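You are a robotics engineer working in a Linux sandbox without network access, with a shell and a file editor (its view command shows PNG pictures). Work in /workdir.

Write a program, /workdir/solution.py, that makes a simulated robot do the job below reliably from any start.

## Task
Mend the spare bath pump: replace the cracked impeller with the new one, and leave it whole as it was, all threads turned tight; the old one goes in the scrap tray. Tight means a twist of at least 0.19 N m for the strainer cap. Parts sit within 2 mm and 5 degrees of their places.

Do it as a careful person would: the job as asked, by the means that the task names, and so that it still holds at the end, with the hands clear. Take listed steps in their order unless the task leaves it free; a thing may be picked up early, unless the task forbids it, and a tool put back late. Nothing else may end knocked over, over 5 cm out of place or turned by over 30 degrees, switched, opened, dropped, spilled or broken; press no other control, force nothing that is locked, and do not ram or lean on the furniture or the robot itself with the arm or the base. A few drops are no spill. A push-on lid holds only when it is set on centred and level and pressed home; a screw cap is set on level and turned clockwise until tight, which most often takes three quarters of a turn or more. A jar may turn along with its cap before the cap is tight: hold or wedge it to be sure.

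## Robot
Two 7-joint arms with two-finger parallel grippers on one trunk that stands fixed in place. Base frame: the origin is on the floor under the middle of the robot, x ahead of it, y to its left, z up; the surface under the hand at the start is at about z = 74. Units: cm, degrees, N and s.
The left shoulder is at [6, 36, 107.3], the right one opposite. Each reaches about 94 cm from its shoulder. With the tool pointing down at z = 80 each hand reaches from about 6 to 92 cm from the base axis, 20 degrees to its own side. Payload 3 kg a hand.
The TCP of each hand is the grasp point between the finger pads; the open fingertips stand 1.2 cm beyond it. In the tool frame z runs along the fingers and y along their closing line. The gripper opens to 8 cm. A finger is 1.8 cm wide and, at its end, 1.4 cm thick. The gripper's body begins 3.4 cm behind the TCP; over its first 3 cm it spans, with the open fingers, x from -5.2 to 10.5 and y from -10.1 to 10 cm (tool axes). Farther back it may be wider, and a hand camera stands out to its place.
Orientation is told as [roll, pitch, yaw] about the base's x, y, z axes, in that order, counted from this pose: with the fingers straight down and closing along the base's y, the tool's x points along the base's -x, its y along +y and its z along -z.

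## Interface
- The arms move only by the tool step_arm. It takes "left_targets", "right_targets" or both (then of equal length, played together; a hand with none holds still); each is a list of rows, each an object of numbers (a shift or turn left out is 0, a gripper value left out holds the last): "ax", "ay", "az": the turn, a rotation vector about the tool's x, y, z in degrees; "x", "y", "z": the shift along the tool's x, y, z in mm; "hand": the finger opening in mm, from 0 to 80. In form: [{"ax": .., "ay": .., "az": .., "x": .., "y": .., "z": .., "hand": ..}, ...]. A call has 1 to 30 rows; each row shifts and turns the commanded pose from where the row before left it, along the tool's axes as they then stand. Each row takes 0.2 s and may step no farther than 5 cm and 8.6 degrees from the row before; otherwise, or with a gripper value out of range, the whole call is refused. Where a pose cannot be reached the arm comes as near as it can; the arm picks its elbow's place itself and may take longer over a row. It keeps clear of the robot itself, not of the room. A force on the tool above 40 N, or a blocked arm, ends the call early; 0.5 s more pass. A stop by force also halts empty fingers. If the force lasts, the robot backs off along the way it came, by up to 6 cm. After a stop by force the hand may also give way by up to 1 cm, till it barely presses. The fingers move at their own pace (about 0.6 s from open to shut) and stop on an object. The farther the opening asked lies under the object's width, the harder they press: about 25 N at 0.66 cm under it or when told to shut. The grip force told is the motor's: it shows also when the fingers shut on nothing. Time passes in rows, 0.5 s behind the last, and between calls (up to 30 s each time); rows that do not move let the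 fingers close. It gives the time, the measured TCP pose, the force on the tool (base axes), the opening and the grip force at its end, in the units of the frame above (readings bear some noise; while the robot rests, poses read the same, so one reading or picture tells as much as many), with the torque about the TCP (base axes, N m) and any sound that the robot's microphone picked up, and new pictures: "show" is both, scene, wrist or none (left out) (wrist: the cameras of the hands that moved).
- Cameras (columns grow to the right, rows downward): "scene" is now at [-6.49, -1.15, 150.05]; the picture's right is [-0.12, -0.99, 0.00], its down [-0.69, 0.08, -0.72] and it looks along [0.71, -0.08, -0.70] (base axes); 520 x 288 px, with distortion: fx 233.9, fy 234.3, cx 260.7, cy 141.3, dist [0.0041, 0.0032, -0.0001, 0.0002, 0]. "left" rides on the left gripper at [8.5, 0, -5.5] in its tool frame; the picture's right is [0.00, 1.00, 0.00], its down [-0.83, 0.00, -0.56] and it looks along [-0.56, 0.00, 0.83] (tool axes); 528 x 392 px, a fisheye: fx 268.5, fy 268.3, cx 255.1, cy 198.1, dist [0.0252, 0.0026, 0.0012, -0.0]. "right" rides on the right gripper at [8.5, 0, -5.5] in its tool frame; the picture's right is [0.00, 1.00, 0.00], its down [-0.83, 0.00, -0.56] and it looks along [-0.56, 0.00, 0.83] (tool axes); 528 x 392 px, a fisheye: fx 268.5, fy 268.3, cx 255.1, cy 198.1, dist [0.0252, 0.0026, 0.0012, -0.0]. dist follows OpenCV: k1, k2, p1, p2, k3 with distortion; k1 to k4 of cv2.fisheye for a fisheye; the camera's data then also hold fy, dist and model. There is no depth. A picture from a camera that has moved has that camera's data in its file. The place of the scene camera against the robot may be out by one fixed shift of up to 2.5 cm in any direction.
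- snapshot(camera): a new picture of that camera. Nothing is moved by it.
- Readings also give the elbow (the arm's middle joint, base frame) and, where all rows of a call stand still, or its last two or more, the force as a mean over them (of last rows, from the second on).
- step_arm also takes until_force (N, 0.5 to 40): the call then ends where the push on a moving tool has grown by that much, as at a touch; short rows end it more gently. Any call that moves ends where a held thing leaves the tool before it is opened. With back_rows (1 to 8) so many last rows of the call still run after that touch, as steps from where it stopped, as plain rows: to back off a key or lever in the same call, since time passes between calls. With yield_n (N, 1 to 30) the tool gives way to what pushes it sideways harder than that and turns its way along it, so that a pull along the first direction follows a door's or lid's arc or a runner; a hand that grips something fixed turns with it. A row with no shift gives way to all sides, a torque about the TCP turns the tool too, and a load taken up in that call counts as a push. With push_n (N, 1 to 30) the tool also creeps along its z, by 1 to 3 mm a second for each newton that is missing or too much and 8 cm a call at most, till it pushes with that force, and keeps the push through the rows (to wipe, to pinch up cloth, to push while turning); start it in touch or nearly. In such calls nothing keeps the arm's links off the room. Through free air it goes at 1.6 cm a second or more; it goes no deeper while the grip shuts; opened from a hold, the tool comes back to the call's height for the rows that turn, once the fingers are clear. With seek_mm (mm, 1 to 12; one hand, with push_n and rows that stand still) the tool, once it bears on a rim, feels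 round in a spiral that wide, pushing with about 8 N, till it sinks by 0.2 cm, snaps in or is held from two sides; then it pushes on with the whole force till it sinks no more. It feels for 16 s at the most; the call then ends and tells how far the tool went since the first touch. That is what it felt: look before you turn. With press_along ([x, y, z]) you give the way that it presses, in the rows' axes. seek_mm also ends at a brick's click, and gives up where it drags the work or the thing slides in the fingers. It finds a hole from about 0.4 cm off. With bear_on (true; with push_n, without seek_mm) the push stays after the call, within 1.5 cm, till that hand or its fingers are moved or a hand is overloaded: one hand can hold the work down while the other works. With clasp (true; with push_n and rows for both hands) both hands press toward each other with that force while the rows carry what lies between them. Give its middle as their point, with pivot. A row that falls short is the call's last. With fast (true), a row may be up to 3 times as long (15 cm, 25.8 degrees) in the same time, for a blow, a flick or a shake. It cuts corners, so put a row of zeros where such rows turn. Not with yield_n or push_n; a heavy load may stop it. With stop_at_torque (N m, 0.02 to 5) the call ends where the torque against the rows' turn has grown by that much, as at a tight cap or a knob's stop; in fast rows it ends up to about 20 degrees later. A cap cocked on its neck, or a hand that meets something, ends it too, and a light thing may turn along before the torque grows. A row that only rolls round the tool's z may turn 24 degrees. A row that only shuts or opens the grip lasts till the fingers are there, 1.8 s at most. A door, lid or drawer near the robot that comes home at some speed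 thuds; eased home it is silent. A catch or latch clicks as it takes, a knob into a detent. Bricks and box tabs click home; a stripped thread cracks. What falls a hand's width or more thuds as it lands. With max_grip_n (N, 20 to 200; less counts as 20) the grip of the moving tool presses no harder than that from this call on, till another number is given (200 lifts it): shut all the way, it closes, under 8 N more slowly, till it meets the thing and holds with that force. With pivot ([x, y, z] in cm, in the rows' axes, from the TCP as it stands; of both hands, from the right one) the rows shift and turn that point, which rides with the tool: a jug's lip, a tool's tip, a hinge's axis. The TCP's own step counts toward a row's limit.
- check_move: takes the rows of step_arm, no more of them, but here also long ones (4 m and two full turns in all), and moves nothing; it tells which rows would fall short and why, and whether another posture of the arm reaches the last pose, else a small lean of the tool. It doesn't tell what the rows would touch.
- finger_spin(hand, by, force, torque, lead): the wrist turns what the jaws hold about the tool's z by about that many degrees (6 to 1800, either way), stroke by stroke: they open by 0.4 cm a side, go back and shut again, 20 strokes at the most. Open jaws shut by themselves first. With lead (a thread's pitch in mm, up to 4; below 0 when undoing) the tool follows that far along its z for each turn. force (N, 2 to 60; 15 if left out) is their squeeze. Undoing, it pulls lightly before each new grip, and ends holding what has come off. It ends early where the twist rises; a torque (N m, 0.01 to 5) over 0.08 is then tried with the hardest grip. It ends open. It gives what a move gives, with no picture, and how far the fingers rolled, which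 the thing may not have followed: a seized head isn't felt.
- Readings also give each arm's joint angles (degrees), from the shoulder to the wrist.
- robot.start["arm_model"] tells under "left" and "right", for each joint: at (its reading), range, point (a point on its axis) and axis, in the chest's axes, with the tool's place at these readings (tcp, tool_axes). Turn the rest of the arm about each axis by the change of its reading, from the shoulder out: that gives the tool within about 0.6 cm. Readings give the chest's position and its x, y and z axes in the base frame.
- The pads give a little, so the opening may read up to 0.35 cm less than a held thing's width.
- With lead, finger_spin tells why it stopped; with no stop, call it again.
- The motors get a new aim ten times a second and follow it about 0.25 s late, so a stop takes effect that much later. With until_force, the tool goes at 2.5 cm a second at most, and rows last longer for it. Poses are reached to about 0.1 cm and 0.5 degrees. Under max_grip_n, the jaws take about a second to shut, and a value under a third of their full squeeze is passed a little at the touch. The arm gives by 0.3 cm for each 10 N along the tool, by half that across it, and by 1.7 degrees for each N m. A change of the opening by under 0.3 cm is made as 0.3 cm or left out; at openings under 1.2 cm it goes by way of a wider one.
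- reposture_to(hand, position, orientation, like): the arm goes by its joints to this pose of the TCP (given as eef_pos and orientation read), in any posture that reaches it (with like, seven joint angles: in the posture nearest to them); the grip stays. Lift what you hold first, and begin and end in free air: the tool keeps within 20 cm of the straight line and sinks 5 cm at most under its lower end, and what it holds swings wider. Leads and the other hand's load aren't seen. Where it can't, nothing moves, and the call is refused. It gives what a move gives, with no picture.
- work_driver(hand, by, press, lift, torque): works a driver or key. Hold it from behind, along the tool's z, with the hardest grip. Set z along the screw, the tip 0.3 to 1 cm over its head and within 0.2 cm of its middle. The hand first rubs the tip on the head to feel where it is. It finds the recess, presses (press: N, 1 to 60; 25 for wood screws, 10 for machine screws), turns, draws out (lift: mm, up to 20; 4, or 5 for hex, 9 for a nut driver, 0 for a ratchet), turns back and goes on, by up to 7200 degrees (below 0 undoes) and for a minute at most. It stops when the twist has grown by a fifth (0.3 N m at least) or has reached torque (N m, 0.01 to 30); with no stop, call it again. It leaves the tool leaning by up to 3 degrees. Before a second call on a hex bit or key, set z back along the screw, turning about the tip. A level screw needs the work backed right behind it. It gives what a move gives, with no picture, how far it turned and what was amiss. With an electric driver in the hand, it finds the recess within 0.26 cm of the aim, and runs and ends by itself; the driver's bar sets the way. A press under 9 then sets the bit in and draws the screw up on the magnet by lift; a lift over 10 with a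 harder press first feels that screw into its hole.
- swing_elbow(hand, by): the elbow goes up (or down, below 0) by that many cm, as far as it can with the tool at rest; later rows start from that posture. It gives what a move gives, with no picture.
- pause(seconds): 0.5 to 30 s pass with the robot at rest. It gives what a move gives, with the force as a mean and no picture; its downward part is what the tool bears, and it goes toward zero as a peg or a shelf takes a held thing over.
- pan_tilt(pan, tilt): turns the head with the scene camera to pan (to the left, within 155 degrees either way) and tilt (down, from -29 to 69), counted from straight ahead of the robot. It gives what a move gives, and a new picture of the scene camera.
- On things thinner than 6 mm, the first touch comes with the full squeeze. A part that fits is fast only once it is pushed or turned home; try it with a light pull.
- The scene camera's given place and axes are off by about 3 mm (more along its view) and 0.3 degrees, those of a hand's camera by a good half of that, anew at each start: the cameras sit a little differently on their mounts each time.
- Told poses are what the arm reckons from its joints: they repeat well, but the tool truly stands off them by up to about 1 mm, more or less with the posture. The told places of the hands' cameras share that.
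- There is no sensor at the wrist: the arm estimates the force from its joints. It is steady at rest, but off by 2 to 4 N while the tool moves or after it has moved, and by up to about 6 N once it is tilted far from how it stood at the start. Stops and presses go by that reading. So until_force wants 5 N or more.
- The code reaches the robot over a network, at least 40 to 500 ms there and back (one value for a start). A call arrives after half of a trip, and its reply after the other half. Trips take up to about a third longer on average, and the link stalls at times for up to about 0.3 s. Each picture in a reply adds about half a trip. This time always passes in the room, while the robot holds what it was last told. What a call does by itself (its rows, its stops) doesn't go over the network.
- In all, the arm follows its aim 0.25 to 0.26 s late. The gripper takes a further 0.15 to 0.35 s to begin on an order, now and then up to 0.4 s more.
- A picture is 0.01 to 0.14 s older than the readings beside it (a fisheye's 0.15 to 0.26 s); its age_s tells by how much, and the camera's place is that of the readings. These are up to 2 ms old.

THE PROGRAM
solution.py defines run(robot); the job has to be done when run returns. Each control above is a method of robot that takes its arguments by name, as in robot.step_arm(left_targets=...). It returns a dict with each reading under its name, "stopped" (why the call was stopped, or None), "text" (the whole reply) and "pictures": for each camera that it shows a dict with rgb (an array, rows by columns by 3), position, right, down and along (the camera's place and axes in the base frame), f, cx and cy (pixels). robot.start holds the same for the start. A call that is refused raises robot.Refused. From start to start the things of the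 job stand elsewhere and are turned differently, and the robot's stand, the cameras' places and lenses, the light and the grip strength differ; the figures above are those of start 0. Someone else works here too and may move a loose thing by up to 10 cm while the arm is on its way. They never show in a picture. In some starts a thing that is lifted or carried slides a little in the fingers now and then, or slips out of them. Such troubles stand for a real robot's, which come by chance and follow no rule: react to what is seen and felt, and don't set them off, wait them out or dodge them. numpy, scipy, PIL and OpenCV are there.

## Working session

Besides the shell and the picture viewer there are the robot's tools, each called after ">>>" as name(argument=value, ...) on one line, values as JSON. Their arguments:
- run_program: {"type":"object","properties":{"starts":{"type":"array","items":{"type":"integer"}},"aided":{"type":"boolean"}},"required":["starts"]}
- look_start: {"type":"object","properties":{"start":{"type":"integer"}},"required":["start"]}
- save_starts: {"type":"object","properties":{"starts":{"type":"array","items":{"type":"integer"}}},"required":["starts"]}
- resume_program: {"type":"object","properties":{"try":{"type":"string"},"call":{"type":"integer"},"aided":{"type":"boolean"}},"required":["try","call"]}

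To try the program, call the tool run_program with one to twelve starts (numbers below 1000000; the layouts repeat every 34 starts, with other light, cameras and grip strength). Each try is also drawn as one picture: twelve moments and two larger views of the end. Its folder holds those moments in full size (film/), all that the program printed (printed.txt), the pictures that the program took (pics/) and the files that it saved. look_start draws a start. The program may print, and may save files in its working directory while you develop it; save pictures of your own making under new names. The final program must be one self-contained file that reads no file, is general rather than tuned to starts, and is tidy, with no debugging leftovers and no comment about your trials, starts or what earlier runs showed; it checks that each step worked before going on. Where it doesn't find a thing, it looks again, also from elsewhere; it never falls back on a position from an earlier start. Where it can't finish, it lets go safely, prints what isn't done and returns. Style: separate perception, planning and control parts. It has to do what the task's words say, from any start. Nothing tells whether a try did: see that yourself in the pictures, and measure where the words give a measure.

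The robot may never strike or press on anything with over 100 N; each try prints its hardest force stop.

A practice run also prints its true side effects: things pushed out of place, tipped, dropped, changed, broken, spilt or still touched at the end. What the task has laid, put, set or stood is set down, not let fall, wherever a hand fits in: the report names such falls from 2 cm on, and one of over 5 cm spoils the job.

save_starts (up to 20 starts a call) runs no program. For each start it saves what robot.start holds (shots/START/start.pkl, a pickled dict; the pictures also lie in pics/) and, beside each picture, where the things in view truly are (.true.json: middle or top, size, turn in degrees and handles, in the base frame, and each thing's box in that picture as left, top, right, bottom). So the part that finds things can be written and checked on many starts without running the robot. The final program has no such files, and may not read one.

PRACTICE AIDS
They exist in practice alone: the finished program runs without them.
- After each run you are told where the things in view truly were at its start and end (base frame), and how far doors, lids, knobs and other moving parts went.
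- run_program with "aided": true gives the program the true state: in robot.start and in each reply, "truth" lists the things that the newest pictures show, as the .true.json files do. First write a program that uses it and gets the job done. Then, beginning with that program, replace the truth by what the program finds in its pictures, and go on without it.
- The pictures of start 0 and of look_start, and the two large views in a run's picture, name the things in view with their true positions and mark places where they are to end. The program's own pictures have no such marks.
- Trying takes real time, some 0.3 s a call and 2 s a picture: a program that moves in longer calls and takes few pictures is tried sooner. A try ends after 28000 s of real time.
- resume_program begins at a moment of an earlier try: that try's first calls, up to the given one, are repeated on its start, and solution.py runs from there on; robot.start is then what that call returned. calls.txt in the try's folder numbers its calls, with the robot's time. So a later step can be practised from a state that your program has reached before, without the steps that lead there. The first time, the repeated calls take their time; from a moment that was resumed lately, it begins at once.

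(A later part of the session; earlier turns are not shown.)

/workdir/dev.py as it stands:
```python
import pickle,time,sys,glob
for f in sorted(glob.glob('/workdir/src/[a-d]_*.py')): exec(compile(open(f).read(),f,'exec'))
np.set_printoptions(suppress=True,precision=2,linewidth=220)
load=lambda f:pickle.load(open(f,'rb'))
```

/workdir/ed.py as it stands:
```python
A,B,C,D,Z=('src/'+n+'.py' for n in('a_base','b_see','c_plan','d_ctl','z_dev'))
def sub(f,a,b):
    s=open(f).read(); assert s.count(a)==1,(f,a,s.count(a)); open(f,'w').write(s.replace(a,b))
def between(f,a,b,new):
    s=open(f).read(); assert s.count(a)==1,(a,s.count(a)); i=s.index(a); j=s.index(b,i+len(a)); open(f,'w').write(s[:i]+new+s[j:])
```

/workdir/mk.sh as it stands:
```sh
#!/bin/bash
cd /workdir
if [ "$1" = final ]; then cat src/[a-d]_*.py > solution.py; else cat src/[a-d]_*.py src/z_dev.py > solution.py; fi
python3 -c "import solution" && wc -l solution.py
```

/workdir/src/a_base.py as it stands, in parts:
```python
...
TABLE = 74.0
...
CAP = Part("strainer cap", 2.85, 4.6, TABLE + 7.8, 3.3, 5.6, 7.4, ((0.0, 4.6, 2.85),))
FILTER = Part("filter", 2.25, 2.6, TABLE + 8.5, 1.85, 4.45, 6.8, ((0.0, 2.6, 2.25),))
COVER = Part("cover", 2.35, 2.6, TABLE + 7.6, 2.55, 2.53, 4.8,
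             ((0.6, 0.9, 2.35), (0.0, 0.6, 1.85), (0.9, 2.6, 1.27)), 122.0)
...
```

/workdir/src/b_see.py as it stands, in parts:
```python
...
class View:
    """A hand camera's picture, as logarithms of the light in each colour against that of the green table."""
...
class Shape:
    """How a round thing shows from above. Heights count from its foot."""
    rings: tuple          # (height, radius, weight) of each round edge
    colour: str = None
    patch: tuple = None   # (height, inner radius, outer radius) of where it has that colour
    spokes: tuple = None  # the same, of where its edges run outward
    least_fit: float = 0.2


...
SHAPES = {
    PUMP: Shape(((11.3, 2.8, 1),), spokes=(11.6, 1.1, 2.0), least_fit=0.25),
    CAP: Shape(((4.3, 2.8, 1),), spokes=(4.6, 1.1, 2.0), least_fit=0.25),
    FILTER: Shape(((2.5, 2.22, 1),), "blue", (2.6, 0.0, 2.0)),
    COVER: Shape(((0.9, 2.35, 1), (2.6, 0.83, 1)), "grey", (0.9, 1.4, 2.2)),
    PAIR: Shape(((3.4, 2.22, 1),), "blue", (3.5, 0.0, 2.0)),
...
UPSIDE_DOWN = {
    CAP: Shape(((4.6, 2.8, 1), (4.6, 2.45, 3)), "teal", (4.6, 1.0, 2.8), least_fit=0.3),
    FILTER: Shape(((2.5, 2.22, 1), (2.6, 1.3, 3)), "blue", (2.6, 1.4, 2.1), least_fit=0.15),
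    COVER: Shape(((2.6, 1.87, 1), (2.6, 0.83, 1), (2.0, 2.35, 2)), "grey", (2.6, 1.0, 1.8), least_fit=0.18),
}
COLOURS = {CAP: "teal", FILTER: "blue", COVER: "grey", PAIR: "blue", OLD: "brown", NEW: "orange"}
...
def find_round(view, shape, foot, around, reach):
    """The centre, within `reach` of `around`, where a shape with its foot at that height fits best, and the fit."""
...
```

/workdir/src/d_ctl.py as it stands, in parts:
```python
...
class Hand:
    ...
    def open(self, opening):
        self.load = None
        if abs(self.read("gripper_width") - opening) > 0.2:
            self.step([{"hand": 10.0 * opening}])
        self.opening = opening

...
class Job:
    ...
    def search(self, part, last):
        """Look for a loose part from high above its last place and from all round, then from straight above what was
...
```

View /workdir/view/a.png

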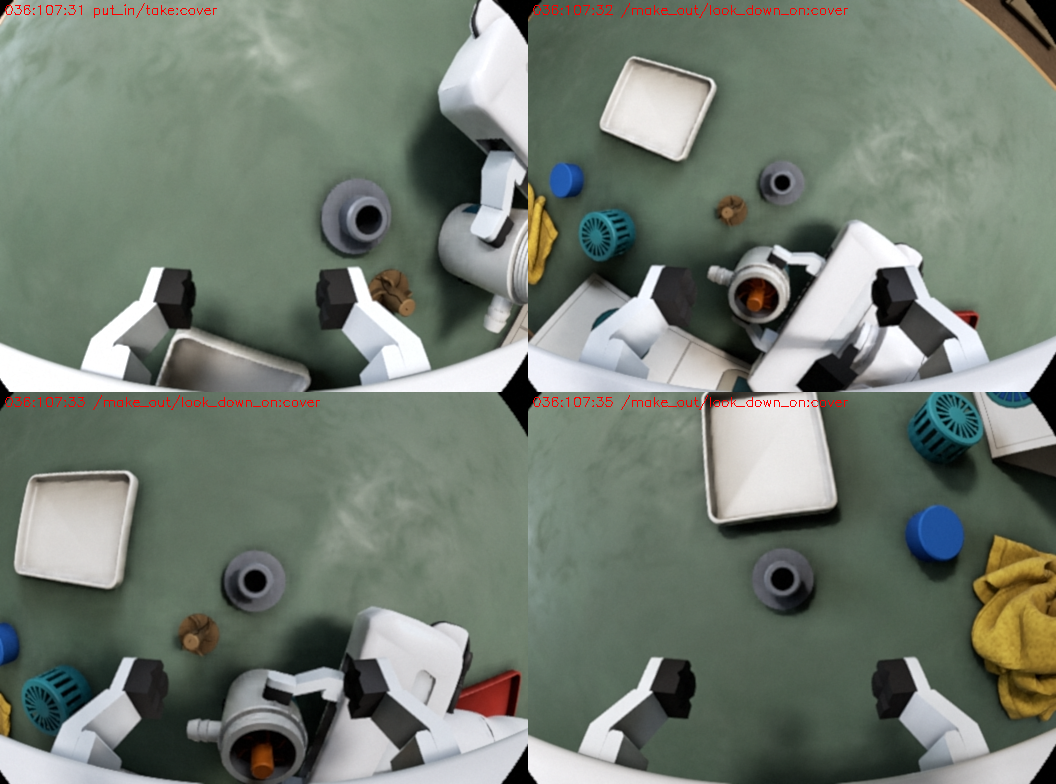

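```bash
cd /workdir && cat > e21.py <<'E'
from dev import *
import re
out=[]
for lg in sorted(glob.glob('runs/0[2-4]*/log.txt')):
    d=lg[:-8]
    for l in open(lg):
        m=re.search(r'ANY (v\d+) (\S+):(cover|filter|strainer_cap) \[([^\]]*)\] fit (\S+) (\S+)',l)
        if not m or float(m.group(5))<0.15 or float(m.group(6)) not in(0,180): continue
        p=load('%s/%s.pkl'%(d,m.group(1))); pose,mis,_=p['hand'][p['cam']]; v=View(p,mis); c=np.array(m.group(4).split(),float)
        part={'cover':COVER,'filter':FILTER,'strainer_cap':CAP}[m.group(3)]
        t=re.search(r'true \[.*\] (\d+)',l); t=t.group(1) if t else '?'
        up=find_round(v,SHAPES[part],TABLE,c,1.0); dn=find_round(v,UPSIDE_DOWN[part],TABLE,c,1.0)
        ring=lambda h,r,at:find_round(v,Shape(((h,r,1),)),TABLE,at,0.13)[1]
        ex='boss %.2f spig %.2f fl0.9 %.2f fl2.0 %.2f'%(ring(2.6,1.25,up[0]),ring(2.6,1.87,dn[0]),ring(0.9,2.35,up[0]),ring(2.0,2.35,dn[0])) if part is COVER else ''
        out.append((part.name[:6],t,'%s %s z%.0f up %.2f dn %.2f %s'%(d[5:],m.group(1),v.eye[2],up[1],dn[1],ex)))
for o in sorted(out):
    if o[0]=='cover': print(*o)
for n in('filter','strain'):
    for t in sorted({o[1] for o in out if o[0]==n}): print(n,t,' '.join('/'.join(o[2].split()[4:7:2]) for o in out if o[:2]==(n,t)))
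E
python3 e21.py
```

```text
cover 0 026_start14 v038 z104 up 0.12 dn 0.15 boss 0.00 spig 0.17 fl0.9 0.06 fl2.0 0.16
cover 0 026_start14 v047 z104 up 0.35 dn 0.43 boss 0.46 spig 0.26 fl0.9 0.65 fl2.0 0.60
cover 0 026_start14 v048 z96 up 0.56 dn 0.33 boss 0.43 spig 0.08 fl0.9 0.67 fl2.0 0.47
cover 0 027_start14 v014 z104 up 0.45 dn 0.26 boss 0.23 spig 0.18 fl0.9 0.15 fl2.0 0.22
cover 0 027_start14 v015 z96 up 0.27 dn 0.25 boss 0.29 spig 0.26 fl0.9 0.13 fl2.0 0.28
cover 0 027_start14 v016 z104 up 0.30 dn 0.16 boss 0.22 spig 0.07 fl0.9 0.00 fl2.0 0.19
cover 0 027_start14 v017 z96 up 0.25 dn 0.25 boss 0.30 spig 0.32 fl0.9 0.26 fl2.0 0.23
cover 0 027_start14 v018 z104 up 0.28 dn 0.18 boss 0.20 spig 0.15 fl0.9 0.02 fl2.0 0.21
cover 0 027_start14 v019 z96 up 0.25 dn 0.25 boss 0.31 spig 0.33 fl0.9 0.28 fl2.0 0.25
cover 0 027_start14 v020 z104 up 0.37 dn 0.19 boss 0.11 spig 0.03 fl0.9 0.04 fl2.0 0.14
cover 0 027_start14 v021 z96 up 0.28 dn 0.27 boss 0.27 spig 0.35 fl0.9 0.26 fl2.0 0.26
cover 0 027_start14 v022 z104 up 0.44 dn 0.26 boss 0.24 spig 0.13 fl0.9 0.14 fl2.0 0.13
cover 0 027_start14 v024 z104 up 0.46 dn 0.27 boss 0.23 spig 0.06 fl0.9 0.17 fl2.0 0.17
cover 0 027_start14 v026 z104 up 0.45 dn 0.26 boss 0.23 spig 0.10 fl0.9 0.13 fl2.0 0.14
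cover 0 027_start14 v028 z104 up 0.44 dn 0.26 boss 0.23 spig 0.05 fl0.9 0.18 fl2.0 0.19
cover 0 027_start14 v029 z96 up 0.26 dn 0.24 boss 0.32 spig 0.29 fl0.9 0.22 fl2.0 0.29
cover 0 027_start14 v030 z104 up 0.35 dn 0.15 boss 0.18 spig 0.06 fl0.9 0.02 fl2.0 0.01
cover 0 027_start14 v031 z96 up 0.29 dn 0.26 boss 0.30 spig 0.30 fl0.9 0.25 fl2.0 0.22
cover 0 027_start14 v032 z104 up 0.37 dn 0.18 boss 0.20 spig 0.00 fl0.9 0.02 fl2.0 0.02
cover 0 027_start14 v033 z96 up 0.28 dn 0.25 boss 0.32 spig 0.34 fl0.9 0.22 fl2.0 0.21
cover 0 027_start14 v035 z96 up 0.31 dn 0.27 boss 0.30 spig 0.36 fl0.9 0.25 fl2.0 0.22
cover 0 027_start14 v036 z104 up 0.29 dn 0.17 boss 0.14 spig 0.04 fl0.9 0.02 fl2.0 0.19
cover 0 027_start14 v037 z96 up 0.28 dn 0.26 boss 0.28 spig 0.36 fl0.9 0.25 fl2.0 0.20
cover 0 027_start14 v038 z104 up 0.34 dn 0.17 boss 0.19 spig 0.09 fl0.9 0.05 fl2.0 0.04
cover 0 027_start14 v039 z96 up 0.28 dn 0.25 boss 0.30 spig 0.30 fl0.9 0.25 fl2.0 0.22
cover 0 027_start14 v040 z104 up 0.30 dn 0.16 boss 0.12 spig 0.04 fl0.9 0.01 fl2.0 0.07
cover 0 027_start14 v041 z96 up 0.30 dn 0.26 boss 0.34 spig 0.29 fl0.9 0.24 fl2.0 0.22
cover 0 027_start14 v042 z104 up 0.35 dn 0.17 boss 0.26 spig 0.07 fl0.9 0.03 fl2.0 0.05
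cover 0 027_start14 v043 z96 up 0.29 dn 0.28 boss 0.17 spig 0.34 fl0.9 0.32 fl2.0 0.24
cover 0 032_start14 v010 z104 up 0.38 dn 0.24 boss 0.39 spig 0.17 fl0.9 0.31 fl2.0 0.20
cover 0 032_start14 v011 z96 up 0.47 dn 0.25 boss 0.42 spig 0.16 fl0.9 0.42 fl2.0 0.23
cover 0 032_start14 v012 z104 up 0.35 dn 0.22 boss 0.22 spig 0.00 fl0.9 0.44 fl2.0 0.32
cover 0 032_start14 v013 z96 up 0.48 dn 0.25 boss 0.42 spig 0.13 fl0.9 0.42 fl2.0 0.23
cover 0 034_start14 v005 z104 up 0.50 dn 0.30 boss 0.40 spig 0.05 fl0.9 0.57 fl2.0 0.38
cover 0 034_start14 v006 z96 up 0.56 dn 0.32 boss 0.42 spig 0.07 fl0.9 0.66 fl2.0 0.44
cover 0 034_start14 v014 z104 up 0.51 dn 0.33 boss 0.39 spig 0.12 fl0.9 0.55 fl2.0 0.38
cover 0 034_start14 v015 z96 up 0.57 dn 0.32 boss 0.47 spig 0.05 fl0.9 0.66 fl2.0 0.44
cover 0 035_start26 v033 z104 up 0.51 dn 0.27 boss 0.56 spig 0.18 fl0.9 0.43 fl2.0 0.24
cover 0 035_start26 v034 z96 up 0.59 dn 0.30 boss 0.53 spig 0.18 fl0.9 0.57 fl2.0 0.37
cover 180 033_start14 v001 z104 up 0.53 dn 0.53 boss 0.05 spig 0.37 fl0.9 0.35 fl2.0 0.52
cover 180 033_start14 v002 z96 up 0.38 dn 0.52 boss 0.07 spig 0.36 fl0.9 0.33 fl2.0 0.64
cover 180 033_start14 v005 z104 up 0.52 dn 0.37 boss 0.05 spig 0.39 fl0.9 0.35 fl2.0 0.56
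cover 180 033_start14 v006 z96 up 0.42 dn 0.51 boss 0.07 spig 0.37 fl0.9 0.30 fl2.0 0.60
cover 180 034_start14 v001 z104 up 0.49 dn 0.54 boss 0.05 spig 0.36 fl0.9 0.34 fl2.0 0.59
cover 180 034_start14 v002 z96 up 0.39 dn 0.53 boss 0.06 spig 0.37 fl0.9 0.34 fl2.0 0.64
cover 180 034_start14 v010 z104 up 0.48 dn 0.46 boss 0.06 spig 0.38 fl0.9 0.36 fl2.0 0.42
cover 180 034_start14 v011 z96 up 0.40 dn 0.55 boss 0.06 spig 0.38 fl0.9 0.31 fl2.0 0.64
cover 5 031_start14 v001 z104 up 0.39 dn 0.24 boss 0.56 spig 0.16 fl0.9 0.36 fl2.0 0.27
cover 5 031_start14 v002 z96 up 0.33 dn 0.20 boss 0.32 spig 0.20 fl0.9 0.15 fl2.0 0.07
cover 5 031_start14 v003 z104 up 0.32 dn 0.23 boss 0.30 spig 0.02 fl0.9 0.31 fl2.0 0.31
cover 5 031_start14 v004 z96 up 0.35 dn 0.21 boss 0.32 spig 0.17 fl0.9 0.12 fl2.0 0.07
cover ? 036_start102 v033 z104 up 0.50 dn 0.31 boss 0.54 spig 0.06 fl0.9 0.61 fl2.0 0.41
cover ? 036_start102 v034 z96 up 0.54 dn 0.28 boss 0.56 spig 0.26 fl0.9 0.63 fl2.0 0.32
cover ? 036_start107 v032 z104 up 0.44 dn 0.38 boss 0.50 spig 0.13 fl0.9 0.46 fl2.0 0.50
cover ? 036_start107 v033 z96 up 0.49 dn 0.46 boss 0.50 spig 0.24 fl0.9 0.40 fl2.0 0.51
cover ? 036_start107 v034 z104 up 0.46 dn 0.36 boss 0.46 spig 0.08 fl0.9 0.44 fl2.0 0.46
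cover ? 036_start107 v035 z96 up 0.50 dn 0.44 boss 0.49 spig 0.14 fl0.9 0.35 fl2.0 0.49
filter 0 0.69/0.18 0.72/0.19 0.65/0.19 0.68/0.21 0.67/0.18
filter 180 0.72/0.70 0.69/0.71 0.70/0.72 0.72/0.73 0.72/0.70 0.67/0.72 0.74/0.74 0.74/0.69
strain 0 0.45/0.30 0.48/0.31 0.45/0.30 0.48/0.30 0.43/0.35 0.47/0.34 0.46/0.26 0.47/0.29
strain 180 0.14/0.25 0.24/0.59
strain 28 0.10/0.17
```

```bash
cd /workdir && python3 - <<'E'
from ed import *
sub(B,'''    COVER: Shape(((2.6, 1.87, 1), (2.6, 0.83, 1), (2.0, 2.35, 2)), "grey", (2.6, 1.0, 1.8), least_fit=0.18),
''','''    COVER: Shape(((2.6, 1.87, 1), (2.6, 0.83, 1), (2.0, 2.35, 2), (2.6, 1.25, -1.5)), "grey", (2.6, 1.0, 1.8),
                 least_fit=0.29),
''')
sub(B,'''# (height, radius, weight) of each round edge''','''# (height, radius, weight) of each round edge; below 0 for one that it must lack''')
E
python3 e21.py | awk '/^cover/{print $2,$3,$5,$7,$9*0.69}' | grep -v " 027_" | tr '\n' ';'; ./mk.sh
```

```text
0 026_start14 z104 0.12 0.1794;0 026_start14 z104 0.35 0.345;0 026_start14 z96 0.56 0.2691;0 032_start14 z104 0.38 0.1932;0 032_start14 z96 0.47 0.1656;0 032_start14 z104 0.35 0.2208;0 032_start14 z96 0.48 0.1725;0 034_start14 z104 0.50 0.2277;0 034_start14 z96 0.56 0.2346;0 034_start14 z104 0.51 0.2553;0 034_start14 z96 0.57 0.2277;0 035_start26 z104 0.51 0.207;0 035_start26 z96 0.59 0.2622;180 033_start14 z104 0.53 0.5796;180 033_start14 z96 0.38 0.5727;180 033_start14 z104 0.52 0.3933;180 033_start14 z96 0.42 0.5589;180 034_start14 z104 0.49 0.5865;180 034_start14 z96 0.39 0.5796;180 034_start14 z104 0.48 0.4968;180 034_start14 z96 0.40 0.6003;5 031_start14 z104 0.39 0.1449;5 031_start14 z96 0.33 0.138;5 031_start14 z104 0.32 0.1932;5 031_start14 z96 0.35 0.1449;? 036_start102 z104 0.50 0.2484;? 036_start102 z96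 0.54 0.2553;? 036_start107 z104 0.44 0.2484;? 036_start107 z96 0.49 0.3174;? 036_start107 z104 0.46 0.2829;? 036_start107 z96 0.50 0.3036;1981 solution.py
```

>>> run_program(starts=[113,114,115,116,117,118,119,120,121,122,123,124], aided=false)

```text
start 113: the program ran to its end; ended at 661 s after 430 calls; force stops 0; side effects: none; picture: runs/046_start113/film.png
truly, at the start (base frame, cm): spare bath pump middle [73.9, 1.6, 78.1], turned 114.0 degrees; new impeller middle [78.8, 30.0, 75.9], turned 100.0 degrees; pump filter middle [74.8, 2.1, 83.8], turned 114.0 degrees; strainer cap middle [74.8, 2.1, 83.3], turned 114.0 degrees; pump scrap top [78.3, -23.3, 74.4], turned 78.0 degrees; spare bath pump leaflet middle [49.7, 1.8, 87.3], turned 97.0 degrees; blue shorts middle [53.1, -39.5, 77.4], its own corners (two of the hem, then the upper outer ends) [[57.7, -40.6, 74.1], [56.8, -27.6, 74.1], [46.4, -27.7, 74.5], [43.8, -42.5, 74.2]], the middle of its top edge [51.1, -32.0, 74.1], 18% lying open; yellow t-shirt middle [52.2, 41.6, 77.2], its own corners (two of the hem, then the upper outer ends) [[60.1, 42.0, 74.1], [52.9, 41.2, 74.1], [47.3, 51.4, 74.1], [57.7, 33.9, 74.1]], the middle of its top edge [43.8, 43.8, 74.5], 20% lying open; scrap tray middle [78.3, -23.3, 74.8], turned 78.0 degrees; spares dish middle [78.8, 30.0, 74.8], turned 100.0 degrees
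truly, at the end (base frame, cm): spare bath pump middle [73.9, 1.4, 78.1], turned 114.0 degrees; pump filter middle [74.7, 1.8, 83.8], turned 119.0 degrees; strainer cap middle [74.8, 1.8, 83.3], turned 171.0 degrees; cracked impeller middle [78.4, -23.5, 75.9], turned 130.0 degrees; pump scrap top [78.3, -23.3, 74.4], turned 78.0 degrees; blue shorts middle [53.1, -39.5, 77.3], its own corners (two of the hem, then the upper outer ends) [[57.7, -40.6, 74.1], [56.8, -27.6, 74.1], [46.4, -27.7, 74.5], [43.8, -42.5, 74.2]], the middle of its top edge [51.1, -32.0, 74.1], 18% lying open; yellow t-shirt middle [52.2, 41.6, 77.2], its own corners (two of the hem, then the upper outer ends) [[60.1, 42.0, 74.1], [52.9, 41.2, 74.1], [47.3, 51.4, 74.1], [57.7, 33.9, 74.1]], the middle of its top edge [43.8, 43.8, 74.5], 20% lying open
the cap is home and bore a twist of 0.76 N m
The pump is mended.
t=661 real=1612

start 114: the program ran to its end; ended at 711 s after 407 calls; force stops 0; side effects: none; picture: runs/046_start114/film.png
truly, at the start (base frame, cm): spare bath pump middle [79.3, -8.2, 78.1], turned 53.0 degrees; new impeller middle [71.3, 25.1, 75.9], turned 91.0 degrees; pump filter middle [80.1, -8.8, 83.8], turned 53.0 degrees; strainer cap middle [80.1, -8.8, 83.3], turned 53.0 degrees; pump scrap top [69.4, -27.3, 74.4], turned 86.0 degrees; spare bath pump leaflet middle [44.9, -1.1, 87.3], turned 96.0 degrees; yellow t-shirt middle [47.2, 36.6, 77.2], its own corners (two of the hem, then the upper outer ends) [[55.1, 37.0, 74.1], [47.9, 36.2, 74.1], [42.3, 46.4, 74.1], [52.7, 28.9, 74.1]], the middle of its top edge [38.8, 38.8, 74.5], 20% lying open; blue shorts middle [48.1, -44.6, 77.4], its own corners (two of the hem, then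 the upper outer ends) [[52.7, -45.6, 74.1], [51.8, -32.7, 74.1], [41.4, -32.8, 74.5], [38.8, -47.6, 74.2]], the middle of its top edge [46.1, -37.0, 74.1], 18% lying open; spares dish middle [71.3, 25.1, 74.8], turned 91.0 degrees; scrap tray middle [69.4, -27.3, 74.8], turned 86.0 degrees
truly, at the end (base frame, cm): spare bath pump middle [79.4, -8.3, 78.1], turned 53.0 degrees; pump cover middle [80.2, -8.9, 82.9], turned 47.0 degrees; pump filter middle [80.1, -8.9, 83.8], turned 54.0 degrees; strainer cap middle [80.2, -8.9, 83.3], turned 119.0 degrees; cracked impeller middle [69.4, -27.3, 75.9], turned -136.0 degrees; pump scrap top [69.4, -27.3, 74.4], turned 86.0 degrees; blue shorts middle [48.1, -44.6, 77.4], its own corners (two of the hem, then the upper outer ends) [[52.7, -45.6, 74.1], [51.8, -32.7, 74.1], [41.4, -32.8, 74.5], [38.8, -47.6, 74.2]], the middle of its top edge [46.1, -37.0, 74.1], 18% lying open; yellow t-shirt middle [47.2, 36.6, 77.2], its own corners (two of the hem, then the upper outer ends) [[55.1, 37.0, 74.1], [47.9, 36.2, 74.1], [42.3, 46.4, 74.1], [52.7, 28.9, 74.1]], the middle of its top edge [38.8, 38.8, 74.5], 20% lying open; scrap tray middle [69.4, -27.3, 74.8], turned 86.0 degrees; spares dish middle [71.3, 25.1, 74.8], turned 91.0 degrees
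the cap is home and bore a twist of 0.43 N m
The pump is mended.
t=711 real=1658

start 115: the program ran to its end; ended at 633 s after 403 calls; force stops 0; side effects: none; picture: runs/046_start115/film.png
truly, at the start (base frame, cm): spare bath pump middle [73.0, -0.4, 78.1], turned 24.0 degrees; new impeller middle [66.0, 21.9, 75.9], turned 92.0 degrees; pump filter middle [73.4, -1.3, 83.8], turned 24.0 degrees; strainer cap middle [73.4, -1.3, 83.3], turned 24.0 degrees; pump scrap top [65.5, -34.0, 74.4], turned 98.0 degrees; yellow t-shirt middle [42.2, 31.6, 77.2], its own corners (two of the hem, then the upper outer ends) [[50.1, 32.0, 74.1], [42.9, 31.2, 74.1], [37.3, 41.4, 74.1], [47.7, 23.9, 74.1]], the middle of its top edge [33.8, 33.8, 74.5], 20% lying open; scrap tray middle [65.5, -34.0, 74.8], turned 98.0 degrees; spares dish middle [66.0, 21.9, 74.8], turned 92.0 degrees; spare bath pump leaflet middle [39.6, -7.7, 87.3], turned 92.0 degrees; blue shorts middle [43.2, -49.6, 77.4], its own corners (two of the hem, then the upper outer ends) [[47.7, -50.6, 74.1], [46.8, -37.6, 74.1], [36.4, -37.7, 74.5], [33.8, -52.6, 74.2]], the middle of its top edge [41.1, -42.0, 74.1], 18% lying open
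truly, at the end (base frame, cm): spare bath pump middle [73.1, -0.5, 78.1], turned 24.0 degrees; pump filter middle [73.5, -1.5, 83.8], turned 18.0 degrees; strainer cap middle [73.5, -1.5, 83.3], turned 82.0 degrees; cracked impeller middle [65.6, -34.0, 75.9], turned -92.0 degrees; pump scrap top [65.5, -34.0, 74.4], turned 98.0 degrees; yellow t-shirt middle [42.2, 31.6, 77.2], its own corners (two of the hem, then the upper outer ends) [[50.1, 32.0, 74.1], [42.9, 31.2, 74.1], [37.3, 41.4, 74.1], [47.7, 23.9, 74.1]], the middle of its top edge [33.8, 33.8, 74.5], 20% lying open; blue shorts middle [43.2, -49.6, 77.4], its own corners (two of the hem, then the upper outer ends) [[47.7, -50.6, 74.1], [46.8, -37.6, 74.1], [36.4, -37.7, 74.5], [33.8, -52.6, 74.2]], the middle of its top edge [41.1, -42.0, 74.1], 18% lying open; scrap tray middle [65.5, -34.0, 74.8], turned 98.0 degrees; spares dish middle [66.0, 21.9, 74.8], turned 92.0 degrees
the cap is home and bore a twist of 0.41 N m
The pump is mended.
t=633 real=1604

start 116: the program ran to its end; ended at 705 s after 414 calls; force stops 0; side effects: none; picture: runs/046_start116/film.png
truly, at the start (base frame, cm): spare bath pump middle [76.2, -12.1, 78.1], turned 96.0 degrees; new impeller middle [63.1, 19.9, 75.9], turned 108.0 degrees; pump filter middle [77.2, -12.0, 83.8], turned 96.0 degrees; strainer cap middle [77.2, -12.0, 83.3], turned 96.0 degrees; pump scrap top [67.8, -30.1, 74.4], turned 109.0 degrees; spare bath pump leaflet middle [42.6, -9.5, 87.3], turned 88.0 degrees; spares dish middle [63.1, 19.9, 74.8], turned 108.0 degrees; scrap tray middle [67.8, -30.1, 74.8], turned 109.0 degrees; blue shorts middle [43.1, -49.6, 77.4], its own corners (two of the hem, then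 the upper outer ends) [[47.7, -50.6, 74.1], [46.8, -37.7, 74.1], [36.4, -37.8, 74.5], [33.8, -52.6, 74.2]], the middle of its top edge [41.1, -42.0, 74.1], 18% lying open; yellow t-shirt middle [42.2, 31.6, 77.2], its own corners (two of the hem, then the upper outer ends) [[50.1, 32.0, 74.1], [42.9, 31.2, 74.1], [37.3, 41.4, 74.1], [47.7, 23.9, 74.1]], the middle of its top edge [33.8, 33.8, 74.5], 20% lying open
truly, at the end (base frame, cm): spare bath pump middle [76.2, -11.9, 78.1], turned 95.0 degrees; pump filter middle [77.2, -11.8, 83.8], turned 86.0 degrees; strainer cap middle [77.2, -11.8, 83.3], turned 150.0 degrees; cracked impeller middle [67.6, -30.4, 75.9], turned -120.0 degrees; pump scrap top [67.8, -30.1, 74.4], turned 109.0 degrees; yellow t-shirt middle [42.2, 31.6, 77.2], its own corners (two of the hem, then the upper outer ends) [[50.1, 32.0, 74.1], [42.9, 31.2, 74.1], [37.3, 41.4, 74.1], [47.7, 23.9, 74.1]], the middle of its top edge [33.8, 33.8, 74.5], 20% lying open; blue shorts middle [43.1, -49.6, 77.4], its own corners (two of the hem, then the upper outer ends) [[47.7, -50.6, 74.1], [46.8, -37.7, 74.1], [36.4, -37.8, 74.5], [33.8, -52.6, 74.2]], the middle of its top edge [41.1, -42.0, 74.1], 18% lying open; scrap tray middle [67.8, -30.1, 74.8], turned 109.0 degrees; spare bath pump leaflet middle [42.6, -9.5, 87.3], turned 88.0 degrees; spares dish middle [63.1, 19.9, 74.8], turned 108.0 degrees
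the cap is home and bore a twist of 0.54 N m
The pump is mended.
t=705 real=1724

start 117: the program ran to its end; ended at 751 s after 379 calls; force stops 0; side effects: none; picture: runs/046_start117/film.png
truly, at the start (base frame, cm): spare bath pump middle [69.8, -14.7, 78.1], turned 153.0 degrees; new impeller middle [67.1, 17.9, 75.9], turned 80.0 degrees; pump filter middle [70.3, -13.8, 83.8], turned 153.0 degrees; strainer cap middle [70.3, -13.8, 83.3], turned 153.0 degrees; pump scrap top [73.9, -38.5, 74.4], turned 83.0 degrees; spare bath pump leaflet middle [45.9, -14.7, 87.3], turned 82.0 degrees; yellow t-shirt middle [47.2, 26.6, 77.2], its own corners (two of the hem, then the upper outer ends) [[55.1, 27.0, 74.1], [47.9, 26.2, 74.1], [42.3, 36.4, 74.1], [52.7, 18.9, 74.1]], the middle of its top edge [38.8, 28.8, 74.5], 20% lying open; blue shorts middle [48.1, -54.6, 77.4], its own corners (two of the hem, then the upper outer ends) [[52.7, -55.6, 74.1], [51.8, -42.7, 74.1], [41.4, -42.8, 74.5], [38.8, -57.6, 74.2]], the middle of its top edge [46.1, -47.0, 74.1], 18% lying open; spares dish middle [67.1, 17.9, 74.8], turned 80.0 degrees; scrap tray middle [73.9, -38.5, 74.8], turned 83.0 degrees
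truly, at the end (base frame, cm): spare bath pump middle [69.6, -14.7, 78.1], turned 151.0 degrees; pump cover middle [70.1, -13.8, 82.9], turned 145.0 degrees; pump filter middle [70.0, -13.7, 83.8], turned 140.0 degrees; strainer cap middle [70.1, -13.8, 83.3], turned 153.0 degrees; cracked impeller middle [73.5, -38.4, 75.9], turned -147.0 degrees; pump scrap top [73.9, -38.5, 74.4], turned 83.0 degrees; yellow t-shirt middle [47.2, 26.6, 77.2], its own corners (two of the hem, then the upper outer ends) [[55.1, 27.0, 74.1], [47.9, 26.2, 74.1], [42.3, 36.4, 74.1], [52.7, 18.9, 74.1]], the middle of its top edge [38.8, 28.8, 74.5], 20% lying open; blue shorts middle [48.1, -54.6, 77.4], its own corners (two of the hem, then the upper outer ends) [[52.7, -55.6, 74.1], [51.8, -42.7, 74.1], [41.4, -42.8, 74.5], [38.8, -57.6, 74.2]], the middle of its top edge [46.1, -47.0, 74.1], 18% lying open; spare bath pump leaflet middle [45.9, -14.7, 87.3], turned 82.0 degrees; scrap tray middle [73.9, -38.5, 74.8], turned 83.0 degrees
the cap is home and bore a twist of 0.59 N m
The pump is mended.
t=751 real=1903

start 118: the program ran to its end; ended at 636 s after 408 calls; force stops 0; side effects: none; picture: runs/046_start118/film.png
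truly, at the start (base frame, cm): spare bath pump middle [51.3, -0.9, 78.1], turned -114.0 degrees; new impeller middle [69.3, -21.4, 75.9], turned -73.0 degrees; pump cover middle [50.3, -0.5, 82.9], turned -114.0 degrees; pump filter middle [50.3, -0.5, 83.8], turned -114.0 degrees; strainer cap middle [50.3, -0.5, 83.3], turned -114.0 degrees; pump scrap top [67.1, 25.1, 74.4], turned -128.0 degrees; spares dish middle [69.3, -21.4, 74.8], turned -73.0 degrees; scrap tray middle [67.1, 25.1, 74.8], turned -128.0 degrees
truly, at the end (base frame, cm): spare bath pump middle [51.4, -0.8, 78.1], turned -112.0 degrees; pump cover middle [50.4, -0.4, 82.9], turned -116.0 degrees; pump filter middle [50.4, -0.4, 83.8], turned -116.0 degrees; strainer cap middle [50.4, -0.4, 83.3], turned -102.0 degrees; cracked impeller middle [67.3, 25.0, 75.9], turned -105.0 degrees; pump scrap top [67.1, 25.1, 74.4], turned -128.0 degrees; scrap tray middle [67.1, 25.1, 74.8], turned -128.0 degrees
the cap is home and bore a twist of 0.47 N m
The pump is mended.
t=636 real=1584

start 119: the program ran to its end; ended at 710 s after 416 calls; force stops 0; side effects: none; picture: runs/046_start119/film.png
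truly, at the start (base frame, cm): spare bath pump middle [74.2, 7.6, 78.1], turned 145.0 degrees; new impeller middle [71.3, 31.8, 75.9], turned 55.0 degrees; pump filter middle [74.8, 8.5, 83.8], turned 145.0 degrees; strainer cap middle [74.8, 8.5, 83.3], turned 145.0 degrees; pump scrap top [74.2, -20.0, 74.4], turned 90.0 degrees; spare bath pump leaflet middle [46.6, -0.3, 87.3], turned 95.0 degrees; yellow t-shirt middle [47.2, 41.6, 77.2], its own corners (two of the hem, then the upper outer ends) [[55.1, 42.0, 74.1], [47.9, 41.2, 74.1], [42.3, 51.4, 74.1], [52.7, 33.9, 74.1]], the middle of its top edge [38.8, 43.8, 74.5], 20% lying open; spares dish middle [71.3, 31.8, 74.8], turned 55.0 degrees; scrap tray middle [74.2, -20.0, 74.8], turned 90.0 degrees; blue shorts middle [48.1, -39.6, 77.4], its own corners (two of the hem, then the upper outer ends) [[52.7, -40.6, 74.1], [51.8, -27.6, 74.1], [41.4, -27.7, 74.5], [38.8, -42.6, 74.2]], the middle of its top edge [46.1, -32.0, 74.1], 18% lying open
truly, at the end (base frame, cm): spare bath pump middle [74.2, 7.7, 78.1], turned 145.0 degrees; pump filter middle [74.8, 8.6, 83.8], turned 141.0 degrees; strainer cap middle [74.8, 8.6, 83.3], turned -147.0 degrees; cracked impeller middle [74.1, -20.0, 75.9], turned 148.0 degrees; pump scrap top [74.2, -20.0, 74.4], turned 90.0 degrees; blue shorts middle [48.1, -39.6, 77.4], its own corners (two of the hem, then the upper outer ends) [[52.7, -40.6, 74.1], [51.8, -27.6, 74.1], [41.4, -27.7, 74.5], [38.8, -42.6, 74.2]], the middle of its top edge [46.1, -32.0, 74.1], 18% lying open; yellow t-shirt middle [47.2, 41.6, 77.2], its own corners (two of the hem, then the upper outer ends) [[55.1, 42.0, 74.1], [47.9, 41.2, 74.1], [42.3, 51.4, 74.1], [52.7, 33.9,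 74.1]], the middle of its top edge [38.8, 43.8, 74.5], 20% lying open; spares dish middle [71.3, 31.8, 74.8], turned 55.0 degrees
the cap is home and bore a twist of 0.41 N m
The pump is mended.
t=710 real=1703

start 120: the program ran to its end; ended at 591 s after 395 calls; force stops 0; side effects: none; picture: runs/046_start120/film.png
truly, at the start (base frame, cm): spare bath pump middle [80.1, 9.0, 78.1], turned 84.0 degrees; new impeller middle [72.4, 24.0, 75.9], turned 120.0 degrees; pump filter middle [81.1, 8.9, 83.8], turned 84.0 degrees; strainer cap middle [81.1, 8.9, 83.3], turned 84.0 degrees; pump scrap top [65.0, -25.3, 74.4], turned 95.0 degrees; scrap tray middle [65.0, -25.3, 74.8], turned 95.0 degrees; yellow t-shirt middle [42.2, 36.6, 77.2], its own corners (two of the hem, then the upper outer ends) [[50.1, 37.0, 74.1], [42.9, 36.2, 74.1], [37.3, 46.4, 74.1], [47.7, 28.9, 74.1]], the middle of its top edge [33.8, 38.8, 74.5], 20% lying open; blue shorts middle [43.1, -44.6, 77.4], its own corners (two of the hem, then the upper outer ends) [[47.7, -45.6, 74.1], [46.8, -32.7, 74.1], [36.4, -32.8, 74.5], [33.8, -47.6, 74.2]], the middle of its top edge [41.1, -37.0, 74.1], 18% lying open; spare bath pump leaflet middle [39.1, -5.1, 87.3], turned 85.0 degrees; spares dish middle [72.4, 24.0, 74.8], turned 120.0 degrees
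truly, at the end (base frame, cm): spare bath pump middle [80.4, 8.7, 78.1], turned 87.0 degrees; pump filter middle [81.4, 8.8, 83.8], turned 86.0 degrees; strainer cap middle [81.4, 8.7, 83.3], turned 89.0 degrees; cracked impeller middle [65.0, -25.6, 75.9], turned 77.0 degrees; pump scrap top [65.0, -25.3, 74.4], turned 95.0 degrees; blue shorts middle [43.1, -44.6, 77.4], its own corners (two of the hem, then the upper outer ends) [[47.7, -45.6, 74.1], [46.8, -32.7, 74.1], [36.4, -32.8, 74.5], [33.8, -47.6, 74.2]], the middle of its top edge [41.1, -37.0, 74.1], 18% lying open; yellow t-shirt middle [42.2, 36.6, 77.2], its own corners (two of the hem, then the upper outer ends) [[50.1, 37.0, 74.1], [42.9, 36.2, 74.1], [37.3, 46.4, 74.1], [47.7, 28.9, 74.1]], the middle of its top edge [33.8, 38.8, 74.5], 20% lying open; scrap tray middle [65.0, -25.3, 74.8], turned 95.0 degrees
the cap is home and bore a twist of 0.51 N m
The pump is mended.
t=591 real=1513

start 121: the program ran to its end; ended at 801 s after 489 calls; force stops 0; side effects: none; picture: runs/046_start121/film.png
truly, at the start (base frame, cm): spare bath pump middle [72.3, -8.6, 78.1], turned 29.0 degrees; new impeller middle [70.1, 16.3, 75.9], turned 110.0 degrees; pump filter middle [72.8, -9.5, 83.8], turned 29.0 degrees; strainer cap middle [72.8, -9.5, 83.3], turned 29.0 degrees; pump scrap top [71.2, -32.1, 74.4], turned 69.0 degrees; spare bath pump leaflet middle [36.0, -16.4, 87.3], turned 90.0 degrees; blue shorts middle [43.2, -54.6, 77.4], its own corners (two of the hem, then the upper outer ends) [[47.7, -55.6, 74.1], [46.8, -42.6, 74.1], [36.4, -42.7, 74.5], [33.8, -57.6, 74.2]], the middle of its top edge [41.1, -47.0, 74.1], 18% lying open; spares dish middle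 [70.1, 16.3, 74.8], turned 110.0 degrees; yellow t-shirt middle [42.2, 26.6, 77.2], its own corners (two of the hem, then the upper outer ends) [[50.1, 27.0, 74.1], [42.9, 26.2, 74.1], [37.3, 36.4, 74.1], [47.7, 18.9, 74.1]], the middle of its top edge [33.8, 28.8, 74.5], 20% lying open; scrap tray middle [71.2, -32.1, 74.8], turned 69.0 degrees
truly, at the end (base frame, cm): spare bath pump middle [72.2, -8.6, 78.1], turned 29.0 degrees; pump filter middle [72.7, -9.5, 83.8], turned -48.0 degrees; strainer cap middle [72.7, -9.6, 83.3], turned 30.0 degrees; cracked impeller middle [70.8, -31.8, 75.9], turned 60.0 degrees; pump scrap top [71.2, -32.1, 74.4], turned 69.0 degrees; yellow t-shirt middle [42.2, 26.6, 77.2], its own corners (two of the hem, then the upper outer ends) [[50.1, 27.0, 74.1], [42.9, 26.2, 74.1], [37.3, 36.4, 74.1], [47.7, 18.9, 74.1]], the middle of its top edge [33.8, 28.8, 74.5], 20% lying open; blue shorts middle [43.2, -54.6, 77.4], its own corners (two of the hem, then the upper outer ends) [[47.7, -55.6, 74.1], [46.8, -42.6, 74.1], [36.4, -42.7, 74.5], [33.8, -57.6, 74.2]], the middle of its top edge [41.1, -47.0, 74.1], 18% lying open; spare bath pump leaflet middle [36.0, -16.4, 87.3], turned 90.0 degrees; scrap tray middle [71.2, -32.1, 74.8], turned 69.0 degrees
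the filter slipped from the fingers
the cap is home and bore a twist of 0.45 N m
The pump is mended.
t=801 real=1927

start 122: the program ran to its end; ended at 613 s after 398 calls; force stops 0; side effects: none; picture: runs/046_start122/film.png
truly, at the start (base frame, cm): spare bath pump middle [65.1, 8.3, 78.1], turned 137.0 degrees; new impeller middle [64.1, 29.3, 75.9], turned 56.0 degrees; pump cover middle [65.9, 9.1, 82.9], turned 137.0 degrees; pump filter middle [65.9, 9.1, 83.8], turned 137.0 degrees; strainer cap middle [65.9, 9.1, 83.3], turned 137.0 degrees; pump scrap top [70.1, -22.3, 74.4], turned 114.0 degrees; yellow t-shirt middle [42.2, 41.6, 77.2], its own corners (two of the hem, then the upper outer ends) [[50.1, 42.0, 74.1], [42.9, 41.2, 74.1], [37.3, 51.4, 74.1], [47.7, 33.9, 74.1]], the middle of its top edge [33.8, 43.8, 74.5], 20% lying open; spares dish middle [64.1, 29.3, 74.8], turned 56.0 degrees; scrap tray middle [70.1, -22.3, 74.8], turned 114.0 degrees; spare bath pump leaflet middle [40.7, 2.3, 87.3], turned 90.0 degrees; blue shorts middle [43.1, -39.6, 77.4], its own corners (two of the hem, then the upper outer ends) [[47.7, -40.6, 74.1], [46.8, -27.7, 74.1], [36.4, -27.8, 74.5], [33.8, -42.6, 74.2]], the middle of its top edge [41.1, -32.0, 74.1], 18% lying open
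truly, at the end (base frame, cm): spare bath pump middle [65.1, 8.1, 78.1], turned 137.0 degrees; pump filter middle [65.9, 8.9, 83.8], turned 142.0 degrees; strainer cap middle [65.9, 8.9, 83.3], turned 138.0 degrees; cracked impeller middle [70.3, -22.5, 75.9], turned -122.0 degrees; pump scrap top [70.1, -22.3, 74.4], turned 114.0 degrees; blue shorts middle [43.1, -39.6, 77.4], its own corners (two of the hem, then the upper outer ends) [[47.7, -40.6, 74.1], [46.8, -27.7, 74.1], [36.4, -27.8, 74.5], [33.8, -42.6, 74.2]], the middle of its top edge [41.1, -32.0, 74.1], 18% lying open; yellow t-shirt middle [42.2, 41.6, 77.2], its own corners (two of the hem, then the upper outer ends) [[50.1, 42.0, 74.1], [42.9, 41.2, 74.1], [37.3, 51.4, 74.1], [47.7, 33.9, 74.1]], the middle of its top edge [33.8, 43.8, 74.5], 20% lying open; spares dish middle [64.1, 29.3, 74.8], turned 56.0 degrees
the cap is home and bore a twist of 0.59 N m
The pump is mended.
t=613 real=1520

start 123: the program ran to its end; ended at 667 s after 430 calls; force stops 0; side effects: none; picture: runs/046_start123/film.png
truly, at the start (base frame, cm): spare bath pump middle [81.1, -19.2, 78.1], turned 70.0 degrees; new impeller middle [76.1, 16.6, 75.9], turned 66.0 degrees; pump filter middle [82.1, -19.5, 83.8], turned 70.0 degrees; strainer cap middle [82.1, -19.5, 83.3], turned 70.0 degrees; pump scrap top [73.2, -40.6, 74.4], turned 115.0 degrees; spare bath pump leaflet middle [49.4, -13.0, 87.3], turned 79.0 degrees; yellow t-shirt middle [52.2, 26.6, 77.2], its own corners (two of the hem, then the upper outer ends) [[60.1, 27.0, 74.1], [52.9, 26.2, 74.1], [47.3, 36.4, 74.1], [57.7, 18.9, 74.1]], the middle of its top edge [43.8, 28.8, 74.5], 20% lying open; blue shorts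 middle [53.2, -54.5, 77.4], its own corners (two of the hem, then the upper outer ends) [[57.7, -55.6, 74.1], [56.8, -42.6, 74.1], [46.4, -42.7, 74.5], [43.8, -57.5, 74.2]], the middle of its top edge [51.1, -47.0, 74.1], 18% lying open; spares dish middle [76.1, 16.6, 74.8], turned 66.0 degrees
truly, at the end (base frame, cm): spare bath pump middle [80.9, -19.0, 78.1], turned 69.0 degrees; pump cover middle [82.0, -19.3, 82.9], turned 67.0 degrees; pump filter middle [82.0, -19.4, 83.8], turned 70.0 degrees; strainer cap middle [81.9, -19.4, 83.3], turned 145.0 degrees; cracked impeller middle [72.8, -40.5, 75.9], turned 136.0 degrees; pump scrap top [73.2, -40.6, 74.4], turned 115.0 degrees; yellow t-shirt middle [52.2, 26.6, 77.2], its own corners (two of the hem, then the upper outer ends) [[60.1, 27.0, 74.1], [52.9, 26.2, 74.1], [47.3, 36.4, 74.1], [57.7, 18.9, 74.1]], the middle of its top edge [43.8, 28.8, 74.5], 20% lying open; blue shorts middle [53.2, -54.5, 77.4], its own corners (two of the hem, then the upper outer ends) [[57.7, -55.6, 74.1], [56.8, -42.6, 74.1], [46.4, -42.7, 74.5], [43.8, -57.5, 74.2]], the middle of its top edge [51.1, -47.0, 74.1], 18% lying open; spare bath pump leaflet middle [49.4, -13.0, 87.3], turned 79.0 degrees; scrap tray middle [73.2, -40.6, 74.8], turned 115.0 degrees
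the cap is home and bore a twist of 0.53 N m
The pump is mended.
t=667 real=1638

start 124: the program ran to its end; ended at 670 s after 411 calls; force stops 0; side effects: none; picture: runs/046_start124/film.png
truly, at the start (base frame, cm): spare bath pump middle [76.9, -11.7, 78.1], turned 51.0 degrees; new impeller middle [81.2, 15.2, 75.9], turned 95.0 degrees; pump filter middle [77.7, -12.4, 83.8], turned 51.0 degrees; strainer cap middle [77.7, -12.4, 83.3], turned 51.0 degrees; pump scrap top [80.2, -28.2, 74.4], turned 120.0 degrees; spare bath pump leaflet middle [51.3, -7.1, 87.3], turned 91.0 degrees; yellow t-shirt middle [52.2, 31.6, 77.2], its own corners (two of the hem, then the upper outer ends) [[60.1, 32.0, 74.1], [52.9, 31.2, 74.1], [47.3, 41.4, 74.1], [57.7, 23.9, 74.1]], the middle of its top edge [43.8, 33.8, 74.5], 20% lying open; spares dish middle [81.2, 15.2, 74.8], turned 95.0 degrees; blue shorts middle [53.2, -49.5, 77.4], its own corners (two of the hem, then the upper outer ends) [[57.7, -50.6, 74.1], [56.8, -37.6, 74.1], [46.4, -37.7, 74.5], [43.8, -52.5, 74.2]], the middle of its top edge [51.1, -42.0, 74.1], 18% lying open
truly, at the end (base frame, cm): spare bath pump middle [77.2, -11.7, 78.1], turned 50.0 degrees; pump cover middle [78.0, -12.5, 82.9], turned 50.0 degrees; pump filter middle [78.0, -12.4, 83.8], turned 45.0 degrees; strainer cap middle [78.0, -12.4, 83.3], turned 49.0 degrees; cracked impeller middle [80.0, -28.3, 75.9], turned 166.0 degrees; pump scrap top [80.2, -28.2, 74.4], turned 120.0 degrees; yellow t-shirt middle [52.2, 31.6, 77.2], its own corners (two of the hem, then the upper outer ends) [[60.1, 32.0, 74.1], [52.9, 31.2, 74.1], [47.3, 41.4, 74.1], [57.7, 23.9, 74.1]], the middle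 of its top edge [43.8, 33.8, 74.5], 20% lying open; blue shorts middle [53.2, -49.5, 77.4], its own corners (two of the hem, then the upper outer ends) [[57.7, -50.6, 74.1], [56.8, -37.6, 74.1], [46.4, -37.7, 74.5], [43.8, -52.5, 74.2]], the middle of its top edge [51.1, -42.0, 74.1], 18% lying open; spare bath pump leaflet middle [51.3, -7.1, 87.3], turned 91.0 degrees
the cap is home and bore a twist of 0.50 N m
The pump is mended.
t=670 real=1641
```

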